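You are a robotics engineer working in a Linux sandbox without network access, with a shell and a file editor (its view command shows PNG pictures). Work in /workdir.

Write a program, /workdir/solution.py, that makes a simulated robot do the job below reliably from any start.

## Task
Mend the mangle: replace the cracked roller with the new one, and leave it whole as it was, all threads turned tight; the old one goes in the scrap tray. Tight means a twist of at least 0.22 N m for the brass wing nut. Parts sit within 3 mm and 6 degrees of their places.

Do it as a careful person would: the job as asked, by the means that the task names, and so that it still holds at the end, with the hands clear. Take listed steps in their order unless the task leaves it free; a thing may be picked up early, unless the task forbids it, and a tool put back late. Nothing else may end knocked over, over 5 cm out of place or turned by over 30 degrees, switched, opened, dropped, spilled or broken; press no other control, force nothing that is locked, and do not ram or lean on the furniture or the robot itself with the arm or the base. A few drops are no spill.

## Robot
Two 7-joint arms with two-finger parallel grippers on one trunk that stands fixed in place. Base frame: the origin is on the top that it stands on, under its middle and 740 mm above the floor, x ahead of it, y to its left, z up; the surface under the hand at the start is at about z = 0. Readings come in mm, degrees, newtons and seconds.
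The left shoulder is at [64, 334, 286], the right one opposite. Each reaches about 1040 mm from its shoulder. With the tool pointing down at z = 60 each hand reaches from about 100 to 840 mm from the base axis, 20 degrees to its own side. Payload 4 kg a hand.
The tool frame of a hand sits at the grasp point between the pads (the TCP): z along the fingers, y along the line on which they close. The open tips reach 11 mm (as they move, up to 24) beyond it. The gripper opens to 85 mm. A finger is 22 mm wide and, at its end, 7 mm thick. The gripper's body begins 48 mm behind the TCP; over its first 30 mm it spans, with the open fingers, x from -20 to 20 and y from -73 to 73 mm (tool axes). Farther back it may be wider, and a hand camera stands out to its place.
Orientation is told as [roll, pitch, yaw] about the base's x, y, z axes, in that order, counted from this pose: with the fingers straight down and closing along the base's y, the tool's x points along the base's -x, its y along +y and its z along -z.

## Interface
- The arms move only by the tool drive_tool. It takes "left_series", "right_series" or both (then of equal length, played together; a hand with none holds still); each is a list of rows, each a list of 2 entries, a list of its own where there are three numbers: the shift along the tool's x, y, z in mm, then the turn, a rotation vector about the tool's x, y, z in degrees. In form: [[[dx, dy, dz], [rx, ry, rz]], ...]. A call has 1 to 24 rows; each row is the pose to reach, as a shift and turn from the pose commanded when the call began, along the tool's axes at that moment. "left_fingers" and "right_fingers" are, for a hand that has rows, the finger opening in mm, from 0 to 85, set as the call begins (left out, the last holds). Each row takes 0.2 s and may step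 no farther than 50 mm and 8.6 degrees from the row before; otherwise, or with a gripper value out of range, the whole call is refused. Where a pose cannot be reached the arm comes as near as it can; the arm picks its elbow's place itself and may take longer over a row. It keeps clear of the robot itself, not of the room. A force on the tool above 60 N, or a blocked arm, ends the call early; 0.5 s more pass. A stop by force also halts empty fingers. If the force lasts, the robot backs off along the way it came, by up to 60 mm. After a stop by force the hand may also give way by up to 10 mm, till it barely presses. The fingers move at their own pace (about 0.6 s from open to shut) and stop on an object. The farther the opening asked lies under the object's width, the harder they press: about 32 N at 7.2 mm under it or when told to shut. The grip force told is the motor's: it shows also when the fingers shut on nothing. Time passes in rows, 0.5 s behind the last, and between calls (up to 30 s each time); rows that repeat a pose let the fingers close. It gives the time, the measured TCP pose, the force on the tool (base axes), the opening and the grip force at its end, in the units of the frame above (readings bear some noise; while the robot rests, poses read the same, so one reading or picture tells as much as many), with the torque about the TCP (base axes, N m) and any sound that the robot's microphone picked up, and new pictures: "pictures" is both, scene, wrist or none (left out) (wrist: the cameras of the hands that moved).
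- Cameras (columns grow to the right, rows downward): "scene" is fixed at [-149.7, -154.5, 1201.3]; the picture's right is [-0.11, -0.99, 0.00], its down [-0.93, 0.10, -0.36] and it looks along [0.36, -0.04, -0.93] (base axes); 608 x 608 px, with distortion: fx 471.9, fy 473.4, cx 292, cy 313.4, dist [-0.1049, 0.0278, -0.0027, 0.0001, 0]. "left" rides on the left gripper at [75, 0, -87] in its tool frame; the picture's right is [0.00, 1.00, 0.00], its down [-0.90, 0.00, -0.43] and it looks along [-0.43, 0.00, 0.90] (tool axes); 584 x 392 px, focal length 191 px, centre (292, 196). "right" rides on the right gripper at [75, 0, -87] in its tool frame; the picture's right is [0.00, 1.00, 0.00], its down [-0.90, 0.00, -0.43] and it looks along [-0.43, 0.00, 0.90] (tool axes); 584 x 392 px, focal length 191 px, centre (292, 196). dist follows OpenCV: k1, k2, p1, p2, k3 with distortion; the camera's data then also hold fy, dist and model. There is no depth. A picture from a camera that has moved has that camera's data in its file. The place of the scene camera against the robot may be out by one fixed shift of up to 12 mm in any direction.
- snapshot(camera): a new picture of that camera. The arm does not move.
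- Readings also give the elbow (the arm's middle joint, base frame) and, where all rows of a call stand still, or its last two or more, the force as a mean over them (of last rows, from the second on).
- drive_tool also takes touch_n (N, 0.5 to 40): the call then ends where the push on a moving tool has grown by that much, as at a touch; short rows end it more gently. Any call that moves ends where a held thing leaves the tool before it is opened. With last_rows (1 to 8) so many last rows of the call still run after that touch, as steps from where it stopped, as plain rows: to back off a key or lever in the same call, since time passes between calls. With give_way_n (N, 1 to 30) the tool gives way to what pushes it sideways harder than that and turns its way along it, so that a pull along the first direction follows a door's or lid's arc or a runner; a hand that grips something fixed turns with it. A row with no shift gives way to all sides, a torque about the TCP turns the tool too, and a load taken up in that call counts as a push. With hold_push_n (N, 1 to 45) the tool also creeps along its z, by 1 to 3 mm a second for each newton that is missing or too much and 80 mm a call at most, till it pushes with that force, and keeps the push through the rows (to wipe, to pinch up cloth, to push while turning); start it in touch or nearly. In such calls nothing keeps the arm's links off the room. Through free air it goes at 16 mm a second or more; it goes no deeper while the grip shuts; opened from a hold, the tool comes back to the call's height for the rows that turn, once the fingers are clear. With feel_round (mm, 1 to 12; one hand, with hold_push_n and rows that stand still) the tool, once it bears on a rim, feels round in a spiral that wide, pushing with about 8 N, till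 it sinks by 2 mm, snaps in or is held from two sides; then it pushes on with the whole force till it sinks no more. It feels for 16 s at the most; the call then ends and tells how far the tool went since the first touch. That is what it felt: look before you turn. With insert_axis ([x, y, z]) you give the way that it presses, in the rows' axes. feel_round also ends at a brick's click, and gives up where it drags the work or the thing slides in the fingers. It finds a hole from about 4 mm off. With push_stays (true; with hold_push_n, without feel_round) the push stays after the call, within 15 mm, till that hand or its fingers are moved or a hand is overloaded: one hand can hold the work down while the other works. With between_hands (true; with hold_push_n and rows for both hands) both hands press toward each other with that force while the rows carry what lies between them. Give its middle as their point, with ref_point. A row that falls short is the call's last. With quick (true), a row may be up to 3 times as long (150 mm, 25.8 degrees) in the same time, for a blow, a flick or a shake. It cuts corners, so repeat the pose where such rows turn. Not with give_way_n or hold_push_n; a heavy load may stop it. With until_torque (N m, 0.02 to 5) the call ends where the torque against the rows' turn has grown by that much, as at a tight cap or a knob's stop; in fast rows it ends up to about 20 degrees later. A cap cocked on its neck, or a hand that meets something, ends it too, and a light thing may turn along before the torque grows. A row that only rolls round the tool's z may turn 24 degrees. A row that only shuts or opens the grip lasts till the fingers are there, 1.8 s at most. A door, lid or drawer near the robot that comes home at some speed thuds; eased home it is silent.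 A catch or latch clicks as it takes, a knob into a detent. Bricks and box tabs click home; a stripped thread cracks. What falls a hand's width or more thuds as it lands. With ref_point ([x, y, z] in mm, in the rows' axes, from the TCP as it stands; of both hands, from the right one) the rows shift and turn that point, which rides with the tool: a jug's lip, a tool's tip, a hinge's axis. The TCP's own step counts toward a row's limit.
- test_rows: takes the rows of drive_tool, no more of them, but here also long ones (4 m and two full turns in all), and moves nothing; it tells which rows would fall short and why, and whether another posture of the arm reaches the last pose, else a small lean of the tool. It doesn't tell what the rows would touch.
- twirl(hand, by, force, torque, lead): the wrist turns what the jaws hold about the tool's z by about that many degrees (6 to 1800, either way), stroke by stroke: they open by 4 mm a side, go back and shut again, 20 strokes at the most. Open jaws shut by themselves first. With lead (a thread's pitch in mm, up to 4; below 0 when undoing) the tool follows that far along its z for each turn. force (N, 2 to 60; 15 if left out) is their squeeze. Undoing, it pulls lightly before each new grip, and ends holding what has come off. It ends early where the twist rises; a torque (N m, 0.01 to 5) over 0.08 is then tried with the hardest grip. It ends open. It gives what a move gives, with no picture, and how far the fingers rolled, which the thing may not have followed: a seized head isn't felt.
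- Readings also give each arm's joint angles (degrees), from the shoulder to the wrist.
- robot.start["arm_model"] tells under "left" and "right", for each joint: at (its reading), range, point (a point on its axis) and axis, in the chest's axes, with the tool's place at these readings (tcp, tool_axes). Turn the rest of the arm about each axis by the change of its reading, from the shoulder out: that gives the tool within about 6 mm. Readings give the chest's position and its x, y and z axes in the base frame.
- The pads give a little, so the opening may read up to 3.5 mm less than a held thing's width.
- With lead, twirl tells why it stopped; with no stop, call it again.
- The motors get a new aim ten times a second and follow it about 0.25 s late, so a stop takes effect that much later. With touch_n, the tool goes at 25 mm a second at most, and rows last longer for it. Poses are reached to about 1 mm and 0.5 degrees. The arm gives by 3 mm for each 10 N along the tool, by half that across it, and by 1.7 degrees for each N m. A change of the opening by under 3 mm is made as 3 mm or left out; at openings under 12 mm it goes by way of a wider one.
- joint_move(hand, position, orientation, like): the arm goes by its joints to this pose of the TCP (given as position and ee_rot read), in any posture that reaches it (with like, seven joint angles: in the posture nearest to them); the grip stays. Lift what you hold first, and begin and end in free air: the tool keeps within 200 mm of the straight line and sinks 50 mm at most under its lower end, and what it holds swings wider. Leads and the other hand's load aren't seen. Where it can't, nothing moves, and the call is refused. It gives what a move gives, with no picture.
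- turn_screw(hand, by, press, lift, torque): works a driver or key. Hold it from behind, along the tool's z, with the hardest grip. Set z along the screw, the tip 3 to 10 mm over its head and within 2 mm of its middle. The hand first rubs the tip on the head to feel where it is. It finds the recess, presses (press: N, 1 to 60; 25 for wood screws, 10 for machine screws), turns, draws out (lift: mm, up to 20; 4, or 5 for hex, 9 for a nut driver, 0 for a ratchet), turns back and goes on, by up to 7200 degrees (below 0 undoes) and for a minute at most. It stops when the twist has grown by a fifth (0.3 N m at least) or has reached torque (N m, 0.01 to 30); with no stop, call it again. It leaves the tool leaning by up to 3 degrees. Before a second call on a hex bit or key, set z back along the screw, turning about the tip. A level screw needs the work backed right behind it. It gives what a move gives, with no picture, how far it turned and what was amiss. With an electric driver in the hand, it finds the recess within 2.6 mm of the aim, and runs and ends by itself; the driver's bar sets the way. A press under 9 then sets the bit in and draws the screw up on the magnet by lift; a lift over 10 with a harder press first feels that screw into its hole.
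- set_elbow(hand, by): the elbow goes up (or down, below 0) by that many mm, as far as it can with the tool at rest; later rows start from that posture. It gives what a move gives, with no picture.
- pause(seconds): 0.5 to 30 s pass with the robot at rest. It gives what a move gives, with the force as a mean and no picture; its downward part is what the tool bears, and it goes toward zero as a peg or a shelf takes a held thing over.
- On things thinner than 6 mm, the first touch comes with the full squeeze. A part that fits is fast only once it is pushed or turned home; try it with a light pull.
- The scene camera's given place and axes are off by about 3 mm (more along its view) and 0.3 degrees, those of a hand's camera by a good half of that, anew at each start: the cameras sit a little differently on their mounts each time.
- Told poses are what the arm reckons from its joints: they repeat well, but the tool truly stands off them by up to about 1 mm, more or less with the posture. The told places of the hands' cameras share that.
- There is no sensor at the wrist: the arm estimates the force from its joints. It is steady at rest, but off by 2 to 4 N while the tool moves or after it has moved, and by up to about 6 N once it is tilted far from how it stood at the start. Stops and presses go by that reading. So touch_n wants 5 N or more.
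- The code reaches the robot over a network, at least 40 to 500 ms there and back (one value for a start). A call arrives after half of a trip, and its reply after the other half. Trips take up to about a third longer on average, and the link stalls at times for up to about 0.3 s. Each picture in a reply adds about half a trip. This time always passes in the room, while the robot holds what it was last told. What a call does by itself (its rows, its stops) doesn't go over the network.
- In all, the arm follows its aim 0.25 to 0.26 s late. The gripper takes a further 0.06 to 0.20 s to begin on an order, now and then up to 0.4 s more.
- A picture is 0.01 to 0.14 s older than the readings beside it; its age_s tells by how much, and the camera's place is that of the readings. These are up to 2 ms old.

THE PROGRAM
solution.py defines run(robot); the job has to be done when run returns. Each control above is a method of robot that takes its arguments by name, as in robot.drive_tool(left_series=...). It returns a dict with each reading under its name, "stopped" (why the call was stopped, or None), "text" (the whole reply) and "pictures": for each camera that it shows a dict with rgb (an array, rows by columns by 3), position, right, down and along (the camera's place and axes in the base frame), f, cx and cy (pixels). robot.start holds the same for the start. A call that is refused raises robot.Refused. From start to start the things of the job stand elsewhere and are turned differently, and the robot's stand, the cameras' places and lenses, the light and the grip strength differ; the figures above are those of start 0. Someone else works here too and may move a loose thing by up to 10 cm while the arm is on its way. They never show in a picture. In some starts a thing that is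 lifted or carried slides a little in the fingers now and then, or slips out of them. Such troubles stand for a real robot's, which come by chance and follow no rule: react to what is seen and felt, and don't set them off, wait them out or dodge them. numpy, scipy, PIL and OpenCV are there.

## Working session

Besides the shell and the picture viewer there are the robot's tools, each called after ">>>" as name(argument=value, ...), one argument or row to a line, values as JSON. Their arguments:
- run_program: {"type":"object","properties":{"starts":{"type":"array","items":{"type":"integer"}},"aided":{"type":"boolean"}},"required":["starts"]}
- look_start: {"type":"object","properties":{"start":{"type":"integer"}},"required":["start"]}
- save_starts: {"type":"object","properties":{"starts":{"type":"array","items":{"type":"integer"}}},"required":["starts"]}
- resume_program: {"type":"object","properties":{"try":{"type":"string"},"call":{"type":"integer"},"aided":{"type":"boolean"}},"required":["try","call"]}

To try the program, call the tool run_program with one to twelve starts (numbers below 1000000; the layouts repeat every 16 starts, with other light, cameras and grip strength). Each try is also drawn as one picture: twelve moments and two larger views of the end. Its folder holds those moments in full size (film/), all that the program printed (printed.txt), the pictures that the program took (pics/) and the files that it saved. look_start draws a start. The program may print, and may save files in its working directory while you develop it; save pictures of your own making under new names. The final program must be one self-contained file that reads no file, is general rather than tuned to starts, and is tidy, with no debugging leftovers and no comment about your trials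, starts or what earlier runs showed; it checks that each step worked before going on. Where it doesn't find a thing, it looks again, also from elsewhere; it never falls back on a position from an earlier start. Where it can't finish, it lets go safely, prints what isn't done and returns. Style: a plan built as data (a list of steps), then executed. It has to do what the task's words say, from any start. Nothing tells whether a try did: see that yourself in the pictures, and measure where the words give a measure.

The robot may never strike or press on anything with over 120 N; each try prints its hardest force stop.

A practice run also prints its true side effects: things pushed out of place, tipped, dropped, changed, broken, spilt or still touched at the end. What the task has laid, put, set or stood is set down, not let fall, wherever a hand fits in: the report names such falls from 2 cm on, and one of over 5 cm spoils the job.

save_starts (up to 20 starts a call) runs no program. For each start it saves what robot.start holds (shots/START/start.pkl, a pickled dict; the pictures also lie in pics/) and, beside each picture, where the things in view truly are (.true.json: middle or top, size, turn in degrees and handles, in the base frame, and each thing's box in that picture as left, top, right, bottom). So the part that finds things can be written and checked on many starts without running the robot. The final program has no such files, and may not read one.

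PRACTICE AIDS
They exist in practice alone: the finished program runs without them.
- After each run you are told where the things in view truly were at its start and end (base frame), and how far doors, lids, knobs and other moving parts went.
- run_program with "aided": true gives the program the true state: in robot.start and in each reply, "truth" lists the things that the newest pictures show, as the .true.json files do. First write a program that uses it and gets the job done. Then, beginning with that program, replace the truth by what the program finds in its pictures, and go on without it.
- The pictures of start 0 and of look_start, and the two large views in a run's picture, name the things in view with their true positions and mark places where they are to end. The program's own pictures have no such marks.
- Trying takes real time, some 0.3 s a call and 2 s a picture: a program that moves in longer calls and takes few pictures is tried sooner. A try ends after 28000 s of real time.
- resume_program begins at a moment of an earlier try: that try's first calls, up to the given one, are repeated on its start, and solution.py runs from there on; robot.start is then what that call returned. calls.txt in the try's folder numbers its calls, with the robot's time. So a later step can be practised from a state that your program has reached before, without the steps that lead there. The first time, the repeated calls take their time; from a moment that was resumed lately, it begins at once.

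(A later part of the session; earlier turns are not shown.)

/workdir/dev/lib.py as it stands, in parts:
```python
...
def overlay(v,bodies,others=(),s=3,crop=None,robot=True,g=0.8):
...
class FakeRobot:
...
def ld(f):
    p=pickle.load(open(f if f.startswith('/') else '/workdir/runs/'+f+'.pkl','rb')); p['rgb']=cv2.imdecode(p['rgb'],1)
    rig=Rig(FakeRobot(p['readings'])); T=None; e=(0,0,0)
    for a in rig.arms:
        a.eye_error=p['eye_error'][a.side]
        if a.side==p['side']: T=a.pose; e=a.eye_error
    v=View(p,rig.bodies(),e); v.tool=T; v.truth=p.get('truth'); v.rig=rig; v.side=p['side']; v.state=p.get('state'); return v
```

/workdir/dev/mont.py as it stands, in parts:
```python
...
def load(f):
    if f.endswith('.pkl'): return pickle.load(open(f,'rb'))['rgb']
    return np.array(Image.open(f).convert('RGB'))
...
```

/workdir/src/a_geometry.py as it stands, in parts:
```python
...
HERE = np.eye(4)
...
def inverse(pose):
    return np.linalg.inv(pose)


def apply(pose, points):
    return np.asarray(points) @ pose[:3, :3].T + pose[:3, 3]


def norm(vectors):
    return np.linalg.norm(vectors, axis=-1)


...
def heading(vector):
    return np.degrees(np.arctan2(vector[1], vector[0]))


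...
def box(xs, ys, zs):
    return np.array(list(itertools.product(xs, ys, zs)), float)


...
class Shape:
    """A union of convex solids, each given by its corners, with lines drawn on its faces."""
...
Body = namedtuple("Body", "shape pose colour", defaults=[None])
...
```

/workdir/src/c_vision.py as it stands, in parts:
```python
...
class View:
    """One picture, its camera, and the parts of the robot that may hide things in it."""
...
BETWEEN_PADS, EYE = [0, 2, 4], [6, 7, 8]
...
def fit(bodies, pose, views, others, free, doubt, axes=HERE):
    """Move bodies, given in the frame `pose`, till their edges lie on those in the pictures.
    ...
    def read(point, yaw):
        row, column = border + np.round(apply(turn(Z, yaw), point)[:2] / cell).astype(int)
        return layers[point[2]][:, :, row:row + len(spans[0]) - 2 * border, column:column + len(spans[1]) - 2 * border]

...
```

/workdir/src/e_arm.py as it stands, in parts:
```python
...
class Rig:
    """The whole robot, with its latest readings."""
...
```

View /tmp/a.png

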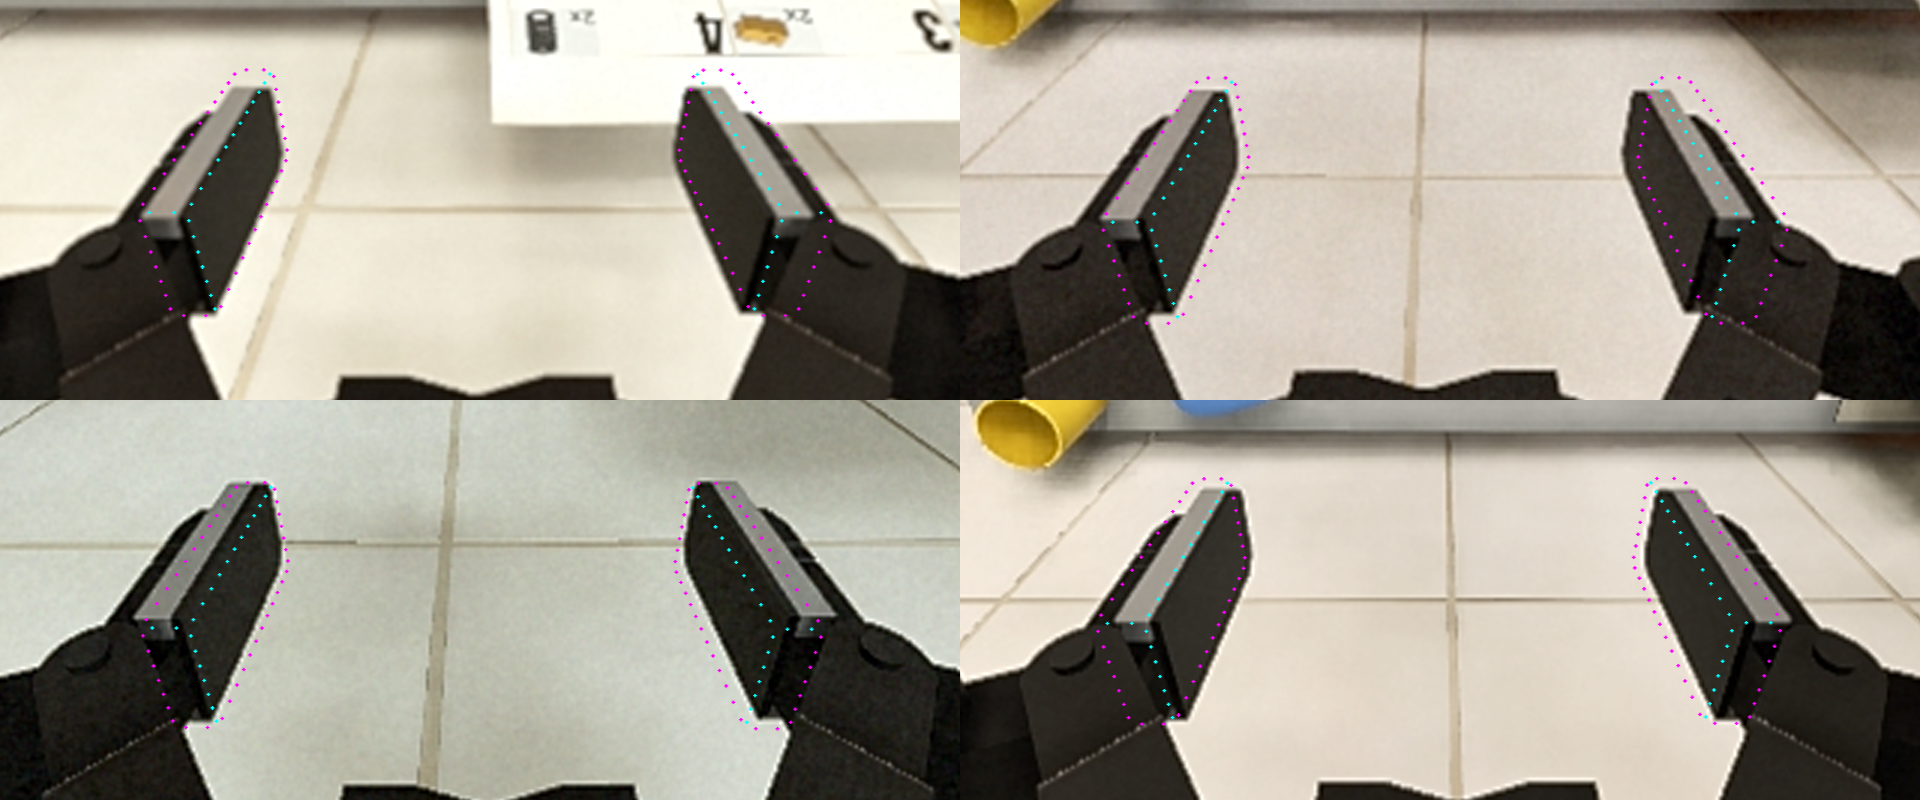

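```bash
cd /workdir; cat > /tmp/a.py <<'E'
exec(open('/workdir/dev/lib.py').read())
pads=Shape([sd*box((-11,11),(42.5,49.5),(10.7-37.5,10.7)) for sd in ([1,1,1],[1,-1,1])],spacing=1.5)
ims=[]
for run in ['012_start4']+[f'011_start{s}' for s in (0,1,2,3,5,7,8,9,11,14,15)]:
    res={'left':[],'right':[]}
    for i in range(1,10):
        try: v=ld(f'{run}/v{i:03d}')
        except Exception as e: continue
        if v.side=='scene': continue
        f=fit([Body(pads,HERE)],v.tool,[v],[],EYE,6)
        f2=fit([Body(pads,HERE)],v.tool,[v],[],EYE,3)
        res[v.side].append([*f.eye_error+f2.eye_error,f2.support,norm(f2.eye_error)])
        if i==9 and len(ims)<4:
            im=overlay(v,[Body(pads,v.tool)],s=3); h,w=im.shape[:2]; ims.append(im[h//2+50:h//2+350,w//2-400:w//2+400])
    for s,r in res.items(): print(run,s,np.mean(r,0),np.std(r,0)[:4])
cv2.imwrite('/tmp/a.png',np.vstack([np.hstack(ims[:2]),np.hstack(ims[2:])])[...,::-1])
E
python /tmp/a.py
```

```text
012_start4 left [-0.64 -0.21  2.24  0.63  0.02] [0.21 1.15 0.43 0.01]
012_start4 right [ 1.8  -1.58 -3.21  0.53  0.51] [0.57 0.7  0.8  0.01]
011_start0 left [ 0.66  1.55 -0.45  0.49  0.43] [0.86 1.28 0.55 0.02]
011_start0 right [ 0.39  2.14 -4.89  0.54  0.05] [0.59 0.24 0.2  0.  ]
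011_start1 left [-0.11  0.35  0.05  0.49  0.09] [1.1  0.31 0.11 0.01]
011_start1 right [ 0.73  1.81 -2.71  0.49  0.09] [0.28 0.47 0.32 0.02]
011_start2 left [-1.24  0.11 -3.34  0.62  0.02] [1.47 0.6  0.17 0.01]
011_start2 right [1.46 2.03 2.93 0.5  0.38] [0.3  0.82 0.79 0.01]
011_start3 left [0.35 0.93 1.78 0.58 0.02] [1.17 0.94 0.32 0.02]
011_start3 right [0.28 2.48 1.87 0.49 0.15] [0.43 0.57 0.63 0.04]
011_start5 left [-0.49 -0.53  0.5   0.54  0.03] [0.5  1.   0.51 0.02]
011_start5 right [1.66 0.6  1.49 0.57 0.02] [0.38 0.26 0.35 0.01]
011_start7 left [-1.23  0.73  2.25  0.6   0.01] [0.58 1.11 0.46 0.03]
011_start7 right [-0.89 -1.2   0.73  0.64  0.02] [0.63 0.17 0.07 0.01]
011_start8 left [1.23 1.64 5.38 0.5  0.03] [0.83 0.9  0.28 0.04]
011_start8 right [ 0.32 -0.66  1.57  0.53  0.02] [0.47 0.26 0.14 0.02]
011_start9 left [ 1.3  -1.65  0.8   0.48  0.25] [1.53 0.95 1.08 0.01]
011_start9 right [-1.4  -0.52 -0.59  0.58  0.02] [0.31 0.5  0.13 0.02]
011_start11 left [-1.88 -0.22 -0.27  0.58  0.03] [1.23 0.69 0.18 0.01]
011_start11 right [-2.08 -0.   -0.08  0.48  0.15] [0.41 0.62 0.27 0.02]
011_start14 left [ 1.93 -0.14  2.17  0.47  0.06] [1.46 1.37 0.56 0.01]
011_start14 right [ 0.8  -0.04  0.58  0.47  0.21] [0.12 1.09 0.48 0.02]
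011_start15 left [2.14 0.02 1.9  0.49 0.18] [1.25 0.79 0.77 0.02]
011_start15 right [ 0.02  0.26 -0.52  0.52  0.04] [0.32 0.62 0.42 0.02]
```

View /tmp/a.png

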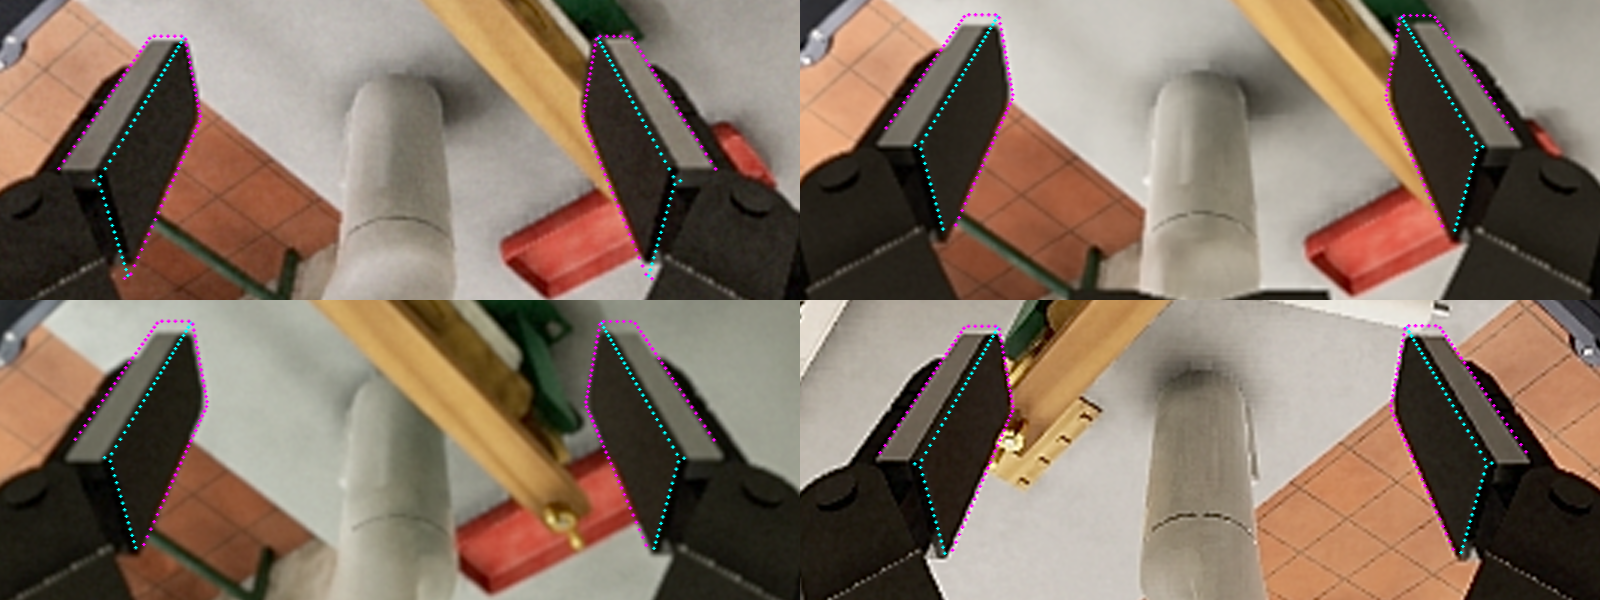

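```bash
cd /workdir; cat > /tmp/a.py <<'E'
exec(open('/workdir/dev/lib.py').read())
for i in list(range(1,30))+list(range(60,66)):
    p=pickle.load(open(f'/workdir/runs/012_start4/v{i:03d}.pkl','rb'))
    v=ld(f'012_start4/v{i:03d}')
    if v.side=='scene': continue
    print(i,v.side,apply(inverse(v.tool),p['position']),(v.axes@v.tool[:3,:3])[0]*57.3,p['age_s'],p['readings']['clock'],p['readings'][v.side+'_grip_width'])
print([k for k in p if k!='readings'])
E
python /tmp/a.py; sed -n 1,12p runs/012_start4/calls.txt | cut -c1-200
```

```text
1 left [ 76.2    0.17 -87.47] [-0.03 57.3  -0.01] 0.037 0.0 85.3
2 right [ 75.1   -0.75 -87.3 ] [-0.02 57.3  -0.01] 0.028 0.0 85.3
4 left [ 73.64  -0.06 -87.99] [-0.02 57.3  -0.04] 0.03 14.7 85.3
5 left [ 73.4    0.3  -87.83] [ 0.   57.3  -0.14] 0.038 16.7 85.3
6 left [ 74.26  -0.08 -87.  ] [ 0.04 57.3  -0.15] 0.033 18.8 85.3
7 right [ 75.19   0.65 -87.76] [-0.02 57.3  -0.01] 0.021 23.4 85.3
8 right [ 74.93   0.92 -87.51] [-0.05 57.3   0.09] 0.04 25.5 85.3
9 right [ 74.62   0.28 -87.7 ] [-0.03 57.3   0.07] 0.035 27.5 85.3
10 left [ 76.38   0.37 -87.03] [-0.04 57.3  -0.02] 0.037 49.0 85.3
11 left [ 73.93  -0.56 -87.36] [-0.09 57.3   0.03] 0.019 55.5 85.3
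12 right [ 75.87   0.19 -87.5 ] [-0.04 57.3  -0.08] 0.039 64.7 85.3
13 right [ 75.34   0.02 -87.56] [-0.05 57.3   0.02] 0.023 67.6 85.3
14 right [ 74.53  -0.11 -87.53] [-0.14 57.3   0.08] 0.042 75.8 85.3
15 right [ 75.37   0.22 -87.08] [ 0.06 57.3   0.09] 0.027 79.0 85.3
16 right [ 75.01   0.33 -87.46] [-0.01 57.3   0.05] 0.025 86.2 85.3
17 right [ 74.81   0.14 -87.76] [-0.01 57.3  -0.02] 0.049 88.1 85.3
18 right [ 74.43   0.04 -87.23] [-0.02 57.3   0.06] 0.041 94.2 85.3
19 right [ 74.49   0.02 -87.6 ] [-0.   57.3   0.05] 0.053 96.5 85.3
20 right [ 75.3    0.7  -87.66] [-0.03 57.3  -0.04] 0.028 258.4 15.0
21 right [ 75.43   0.13 -87.37] [ 0.16 57.3  -0.04] 0.023 275.5 34.7
22 right [ 75.28   0.24 -87.3 ] [-0.05 57.3  -0.08] 0.026 277.0 34.7
23 right [ 75.56   0.27 -87.77] [-0.06 57.3  -0.07] 0.022 284.7 34.7
24 right [ 75.42  -0.18 -87.4 ] [-0.04 57.3  -0.21] 0.036 286.2 34.7
25 right [ 75.15  -0.46 -87.73] [ 0.01 57.3  -0.08] 0.023 517.6 15.0
26 right [ 75.79  -0.13 -87.4 ] [-0.1  57.3  -0.03] 0.041 534.5 35.4
27 right [ 75.12  -0.64 -87.4 ] [-0.02 57.3  -0.11] 0.035 536.0 35.4
28 right [ 75.56   0.11 -87.27] [-0.12 57.3  -0.14] 0.022 544.5 35.4
29 right [ 75.37   0.1  -87.46] [-0.05 57.3  -0.15] 0.051 546.6 35.4
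60 right [ 75.78  -0.1  -87.67] [ 0.01 57.3  -0.04] 0.051 847.4 54.1
61 right [ 75.39  -0.28 -87.36] [-0.04 57.3  -0.17] 0.042 849.3 54.1
62 right [ 74.51  -0.21 -87.64] [-0.02 57.3   0.08] 0.023 866.0 44.9
63 right [ 75.26   0.41 -86.81] [ 0.06 57.3  -0.08] 0.036 886.4 65.3
64 right [ 75.2    0.25 -87.16] [ 0.   57.3  -0.11] 0.031 888.3 65.3
65 right [ 75.09   0.24 -87.93] [-0.07 57.3  -0.05] 0.051 891.3 65.3
['position', 'right', 'down', 'along', 'f', 'cx', 'cy', 'age_s', 'rgb', 'truth', 'side', 'eye_error', 'state']
1 0.1 s snapshot
2 0.3 s snapshot
3 5.5 s drive_tool
4 6.5 s drive_tool
5 11.6 s drive_tool
6 12.8 s drive_tool
7 12.9 s snapshot
8 14.7 s drive_tool
9 14.8 s snapshot
10 16.7 s drive_tool
11 16.9 s snapshot
12 18.8 s drive_tool
```

```bash
cd /workdir; cat > /tmp/a.py <<'E'
exec(open('/workdir/dev/lib.py').read())
np.set_printoptions(precision=1)
R=[]
for i in range(1,100):
    p=pickle.load(open(f'/workdir/runs/012_start4/v{i:03d}.pkl','rb'))
    v=ld(f'012_start4/v{i:03d}')
    if v.side=='scene': continue
    R.append((v.side,round(heading(v.tool[:,1])),i,v.tool[:3,3].round(),p['position']-apply(v.tool,[75,0,-87.45])))
R.sort(key=lambda r:r[:3])
for r in R[:6]+R[6::2]: print(*r)
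E
python /tmp/a.py
```

```text
left -180 72 [ 244. -123.  254.] [-1.1  0.3 -0.4]
left -180 73 [280. -25. 179.] [-1.5 -0.2 -0.6]
left -180 74 [208. -56. 179.] [-0.7  0.2 -0.3]
left -140 6 [272.  76. 380.] [-0.4  0.6 -0.4]
left -115 5 [338. 200. 380.] [-1.6  0.4 -0.2]
left -90 4 [360. 331. 380.] [-1.4  0.1  0.5]
left -90 43 [175. -85. 179.] [-1.5 -0.1 -0.3]
left -90 45 [262. 260.  92.] [-1.7  0.3 -0. ]
left 0 46 [224. 165.  93.] [-1.   0.1 -0.3]
left 0 70 [224. 165.  92.] [-1.3  0.1 -0. ]
left 90 1 [454. -76. 369.] [-1.2  0.2  0. ]
right -180 31 [ 297. -720.  127.] [ 0.1 -0.6 -0.2]
right -180 35 [ 440. -490.   91.] [ 0.2 -0.3 -0.1]
right -180 38 [ 276. -321.  196.] [ 0.4 -0.9 -0.3]
right -180 59 [ 110. -570.  124.] [ 0.6 -0.8 -0. ]
right -160 48 [ 255. -303.  218.] [ 0.4 -0.8 -0.1]
right -160 75 [ 416. -506.   88.] [-0.  -0.3  0.2]
right -150 60 [244. 153. 125.] [ 0.5 -0.6  0.2]
right -130 12 [200. -74. 257.] [ 0.6 -0.7  0.1]
right -127 24 [ 193. -394.  240.] [ 0.4 -0.1 -0. ]
right -125 94 [ 193. -396.  240.] [ 0.6 -0.2 -0. ]
right -120 34 [ 193. -118.  197.] [ 0.4 -0.3  0.4]
right -120 83 [200. -47. 197.] [ 0.3 -0.3 -0.2]
right -97 20 [ 439. -280.   84.] [ 0.2 -0.7  0.2]
right -97 22 [ 396. -308.   87.] [ 0.2 -0.3 -0.1]
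right -97 29 [ 197. -314.  305.] [ 0.4 -0.1  0. ]
right -95 96 [ 398. -310.   88.] [-0.1 -0.4  0.2]
right -90 30 [ 274. -790.   84.] [ 0.  -0.4  0.1]
right -90 56 [ 204. -310.  223.] [ 0.3 -0.6 -0.1]
right -90 63 [ 175. -192.  223.] [ 0.3 -0.4 -0.6]
right -90 65 [ 401. -335.   93.] [ 0.1 -0.2  0.5]
right -90 88 [ 175. -183.  306.] [ 0.1 -0.4 -0.1]
right -90 90 [ 338. -367.   88.] [ 0.5 -0.6  0.1]
right -77 98 [169. -93. 240.] [-0.1  0.  -0. ]
right -65 8 [ 337. -201.  380.] [ 0.3 -0.9  0. ]
right -23 92 [ 245. -391.  250.] [ 0.5 -0.7 -0.2]
right 0 62 [ 245. -244.  235.] [-0.2 -0.5  0.2]
right 11 16 [182. -17. 124.] [0.3 0.1 0. ]
right 11 18 [ 226. -185.  240.] [ 0.1 -0.6 -0.2]
right 51 14 [ 286. -145.  259.] [ 0.3 -0.4  0.1]
right 90 2 [ 425. -448.  432.] [-0.1 -0.8 -0.1]
right 150 41 [ 473. -536.   89.] [ 0.  -0.4 -0.1]
right 161 13 [ 261. -340.  257.] [-0.1 -0.3  0.1]
right 173 26 [ 452. -334.   85.] [ 0.  -0.8 -0. ]
right 179 54 [  97. -569.  132.] [ 0.4 -0.3 -0.2]
right 180 36 [ 472. -420.   89.] [ 0.6 -0.4  0. ]
right 180 51 [ 506. -300.   92.] [-0.1 -0.9 -0.1]
right 180 53 [ 233. -540.  132.] [ 0.5 -0.4  0.1]
right 180 68 [ 281. -311.  219.] [ 0.1 -0.9 -0.4]
right 180 78 [ 277. -321.  197.] [-0.  -1.  -0.1]
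right 180 80 [ 473. -419.   89.] [ 0.3 -0.5 -0.3]
right 180 85 [ 297. -720.  129.] [ 0.  -0.1  0.1]
```

```bash
cd /workdir; cat > /tmp/a.py <<'E'
exec(open('/workdir/dev/lib.py').read())
V=[]
for s in range(16):
    st=pickle.load(open(f'/workdir/shots/{s}/start.pkl','rb'))
    rig=Rig(FakeRobot(st))
    for arm in rig.arms:
        v=View(st['pictures'][arm.side],[]); v.tool=arm.pose; v.nom=apply(arm.pose,[75,0,-87.4]); v.eye=v.nom; v.w=arm.opening; V.append(v)
print([v.w for v in V[::2]], [v.focal[0] for v in V[::2]])
def model(p):
    heel,hw,th,lean=p
    S=[]
    for sd in ([1,1,1],[1,-1,1]):
        S.append(sd*np.vstack([box((-hw,hw),(42.5,42.5+th),[10.7]),box((-hw,hw),(42.5+lean,42.5+lean+th),[heel])]))
    return Shape(S,spacing=1.5)
def ev(p,show=False):
    m=model(p); R=[]
    for v in V:
        occ=[Body(Shape([sd*box((-14,9),(43.5,70),(-45,p[0]-0.5)) for sd in ([1,1,1],[1,-1,1])]),v.tool)]
        v.eye=v.nom
        fit([Body(m,HERE)],v.tool,[v],occ,EYE,6); f=fit([Body(m,HERE)],v.tool,[v],occ,EYE,3)
        R.append([*(v.eye-v.nom)@v.tool[:3,:3],f.support])
    R=np.array(R)
    if show: print(p,R.mean(0).round(3),R.std(0),R[:,3].min())
    return R[:,3].mean()
p=np.array([-24.5,11,7,0.]); best=ev(p,True)
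for st in (1,0.5,0.25):
    imp=True
    while imp:
        imp=False
        for i in range(4):
            for d in (st,-st):
                q=p.copy(); q[i]+=d*(1 if i==0 else .5); e=ev(q)
                if e>best: p,best,imp=q,e,True; break
    ev(p,True)
ims=[]
for v in V[1::8]:
    im=overlay(v,[Body(model(p),v.tool)],s=3); h,w=im.shape[:2]; ims.append(im[h//2+50:h//2+350,w//2-400:w//2+400])
cv2.imwrite('/tmp/a.png',np.vstack([np.hstack(ims[:2]),np.hstack(ims[2:])])[...,::-1])
E
time python /tmp/a.py
```

```text
[85.1, 85.2, 85.1, 85.1, 85.3, 85.3, 85.2, 85.3, 85.3, 85.1, 85.2, 85.3, 85.3, 85.2, 85.3, 85.2] [np.float64(190.7), np.float64(190.7), np.float64(190.7), np.float64(190.7), np.float64(190.7), np.float64(190.7), np.float64(190.7), np.float64(190.7), np.float64(190.7), np.float64(190.7), np.float64(190.7), np.float64(190.7), np.float64(190.7), np.float64(190.7), np.float64(190.7), np.float64(190.7)]
[-24.5  11.    7.    0. ] [ 0.09 -0.02  2.11  0.54] [1.39 1.03 1.95 0.05] 0.46276085125851474
[-25.5  10.5   7.    0. ] [ 0.02 -0.01  1.18  0.64] [1.3  1.02 1.93 0.03] 0.5709907527799417
[-26.   10.5   7.    0. ] [ 0.   -0.01  0.74  0.64] [1.29 1.03 1.93 0.04] 0.5569590309356345
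[-25.5   10.5    7.     0.12] [ 0.15 -0.01  1.05  0.64] [1.3  1.03 1.93 0.03] 0.5628620091846828
real	0m39.759s
user	0m39.014s
sys	0m0.341s
```

View /tmp/a.png

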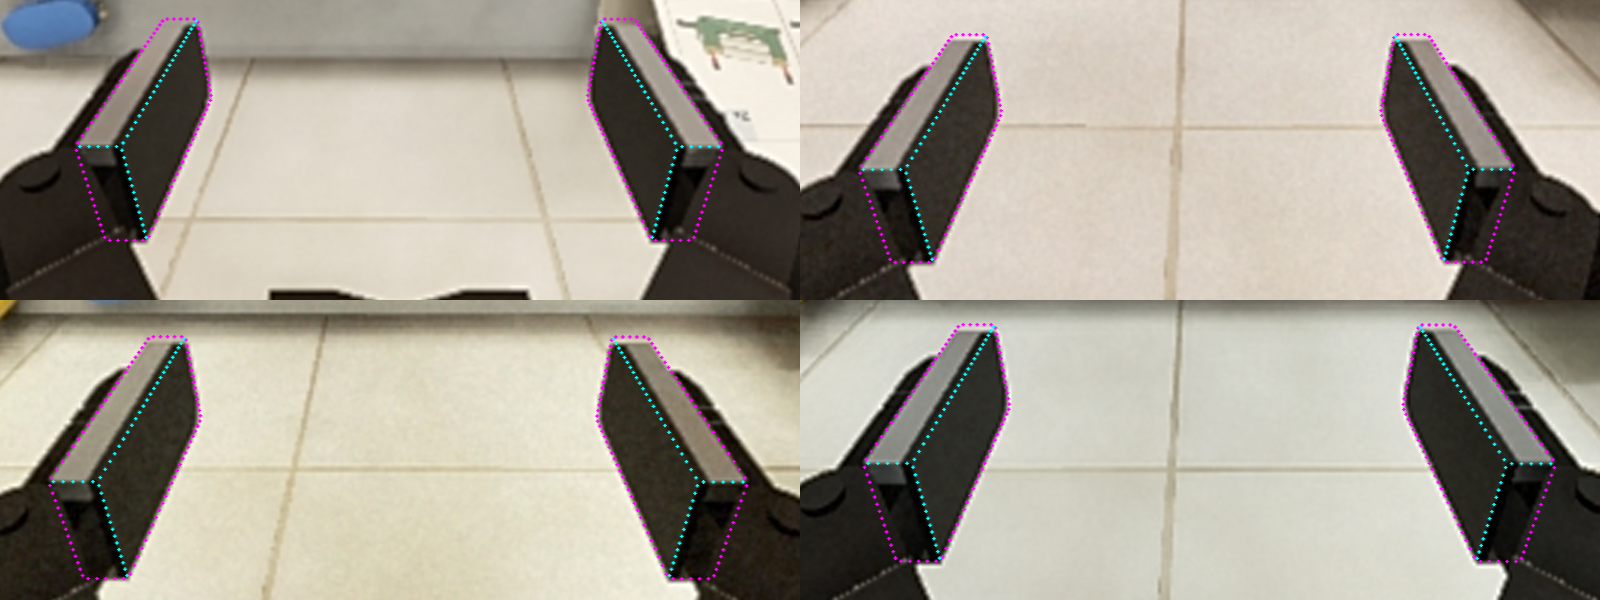

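```bash
cd /workdir; cat > /tmp/a.py <<'E'
exec(open('/workdir/dev/lib.py').read())
V=[]
for s in range(16):
    st=pickle.load(open(f'/workdir/shots/{s}/start.pkl','rb'))
    rig=Rig(FakeRobot(st))
    for arm in rig.arms:
        v=View(st['pictures'][arm.side],[]); v.tool=arm.pose; v.nom=apply(arm.pose,[75,0,-87.4]); v.eye=v.nom; v.w=arm.opening; V.append(v)
def model(p):
    tip,heel,hw,yi,yo=p
    return Shape([sd*np.vstack([box([hw],(yi,yo),(heel,tip)),box([-hw],(42.6,yo),(heel,tip))]) for sd in ([1,1,1],[1,-1,1])],spacing=1.5)
def ev(p,show=False):
    m=model(p); R=[]
    for v in V:
        v.eye=v.nom
        fit([Body(m,HERE)],v.tool,[v],[],EYE,8); f=fit([Body(m,HERE)],v.tool,[v],[],EYE,3)
        R.append([*(v.eye-v.nom)@v.tool[:3,:3],f.support,norm(f.eye_error)])
    R=np.array(R)
    if show: print(p,R.mean(0).round(3),R.std(0),R[:,3].min(),R[:,4].max())
    return R[:,3].mean()
p=np.array([9.2,-26,10.75,43.6,49.6]); best=ev(p,True)
for st in (0.5,0.25):
    imp=True
    while imp:
        imp=False
        for i in (0,2,3,4):
            for d in (st,-st):
                q=p.copy(); q[i]+=d*(1 if i==0 else .5); e=ev(q)
                if e>best: p,best,imp=q,e,True; break
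    ev(p,True)
ims=[]
for v in V[2::8]:
    im=overlay(v,[Body(model(p),v.tool)],s=3); h,w=im.shape[:2]; ims.append(im[h//2+50:h//2+350,w//2-400:w//2+400])
cv2.imwrite('/tmp/a.png',np.vstack([np.hstack(ims[:2]),np.hstack(ims[2:])])[...,::-1])
m=model(p)
for run in ['012_start4']+[f'011_start{s}' for s in (0,1,2,3,8,9,14)]:
    res={'left':[],'right':[]}
    for i in range(1,20):
        try: v=ld(f'{run}/v{i:03d}')
        except Exception as e: continue
        if v.side=='scene': continue
        v.robot_bodies=[]; v.eye=nom=apply(v.tool,[75,0,-87.4])
        f=fit([Body(m,HERE)],v.tool,[v],[],EYE,8)
        res[v.side].append([*(v.eye-nom)@v.tool[:3,:3],f.support])
    for s,r in res.items(): print(run,s,np.mean(r,0),np.std(r,0)[:4])
E
time python /tmp/a.py
```

```text
[  9.2  -26.    10.75  43.6   49.6 ] [ 0.06 -0.02 -0.51  0.56  0.09] [1.3  1.03 2.07 0.02 0.06] 0.5244490915668418 0.2672120540264008
[ 11.2  -26.    10.75  43.85  49.1 ] [-0.09 -0.01 -0.04  0.65  0.04] [1.3  1.03 2.09 0.02 0.03] 0.6149006620014186 0.12415323587441741
[ 10.95 -26.    10.88  43.73  49.1 ] [-0.1  -0.01 -0.09  0.66  0.04] [1.29 1.03 2.08 0.02 0.03] 0.6277326208524436 0.1749211391284975
012_start4 left [-1.8  -0.48  1.87  0.66] [0.1  0.17 0.1  0.01]
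012_start4 right [ 2.44  2.05 -3.23  0.65] [0.11 0.11 0.13 0.01]
011_start0 left [ 0.23  0.16 -1.44  0.67] [0.14 0.09 0.2  0.01]
011_start0 right [ 0.02  0.26 -5.9   0.65] [0.07 0.14 0.09 0.01]
011_start1 left [ 0.9   0.24 -1.94  0.62] [0.1  0.08 0.23 0.01]
011_start1 right [ 0.7   0.74 -3.44  0.64] [0.12 0.17 0.11 0.01]
011_start2 left [ 1.11 -0.52 -3.58  0.65] [0.18 0.1  0.22 0.  ]
011_start2 right [-1.39  1.7   0.37  0.64] [0.16 0.06 0.23 0.01]
011_start3 left [-1.36  0.81  1.44  0.66] [0.15 0.11 0.21 0.01]
011_start3 right [-1.72  0.21 -0.16  0.65] [0.08 0.17 0.15 0.02]
011_start8 left [-2.68  0.93  4.53  0.68] [0.18 0.09 0.25 0.01]
011_start8 right [-0.25  0.17  1.57  0.68] [0.16 0.09 0.15 0.01]
011_start9 left [2.34 0.19 0.41 0.62] [0.14 0.14 0.27 0.01]
011_start9 right [ 0.25 -1.61 -0.65  0.66] [0.1  0.2  0.15 0.01]
011_start14 left [0.43 0.84 2.22 0.67] [0.1  0.18 0.15 0.01]
011_start14 right [ 0.37  0.54 -0.11  0.66] [0.11 0.07 0.17 0.01]
real	0m42.757s
user	0m41.966s
sys	0m0.307s
```

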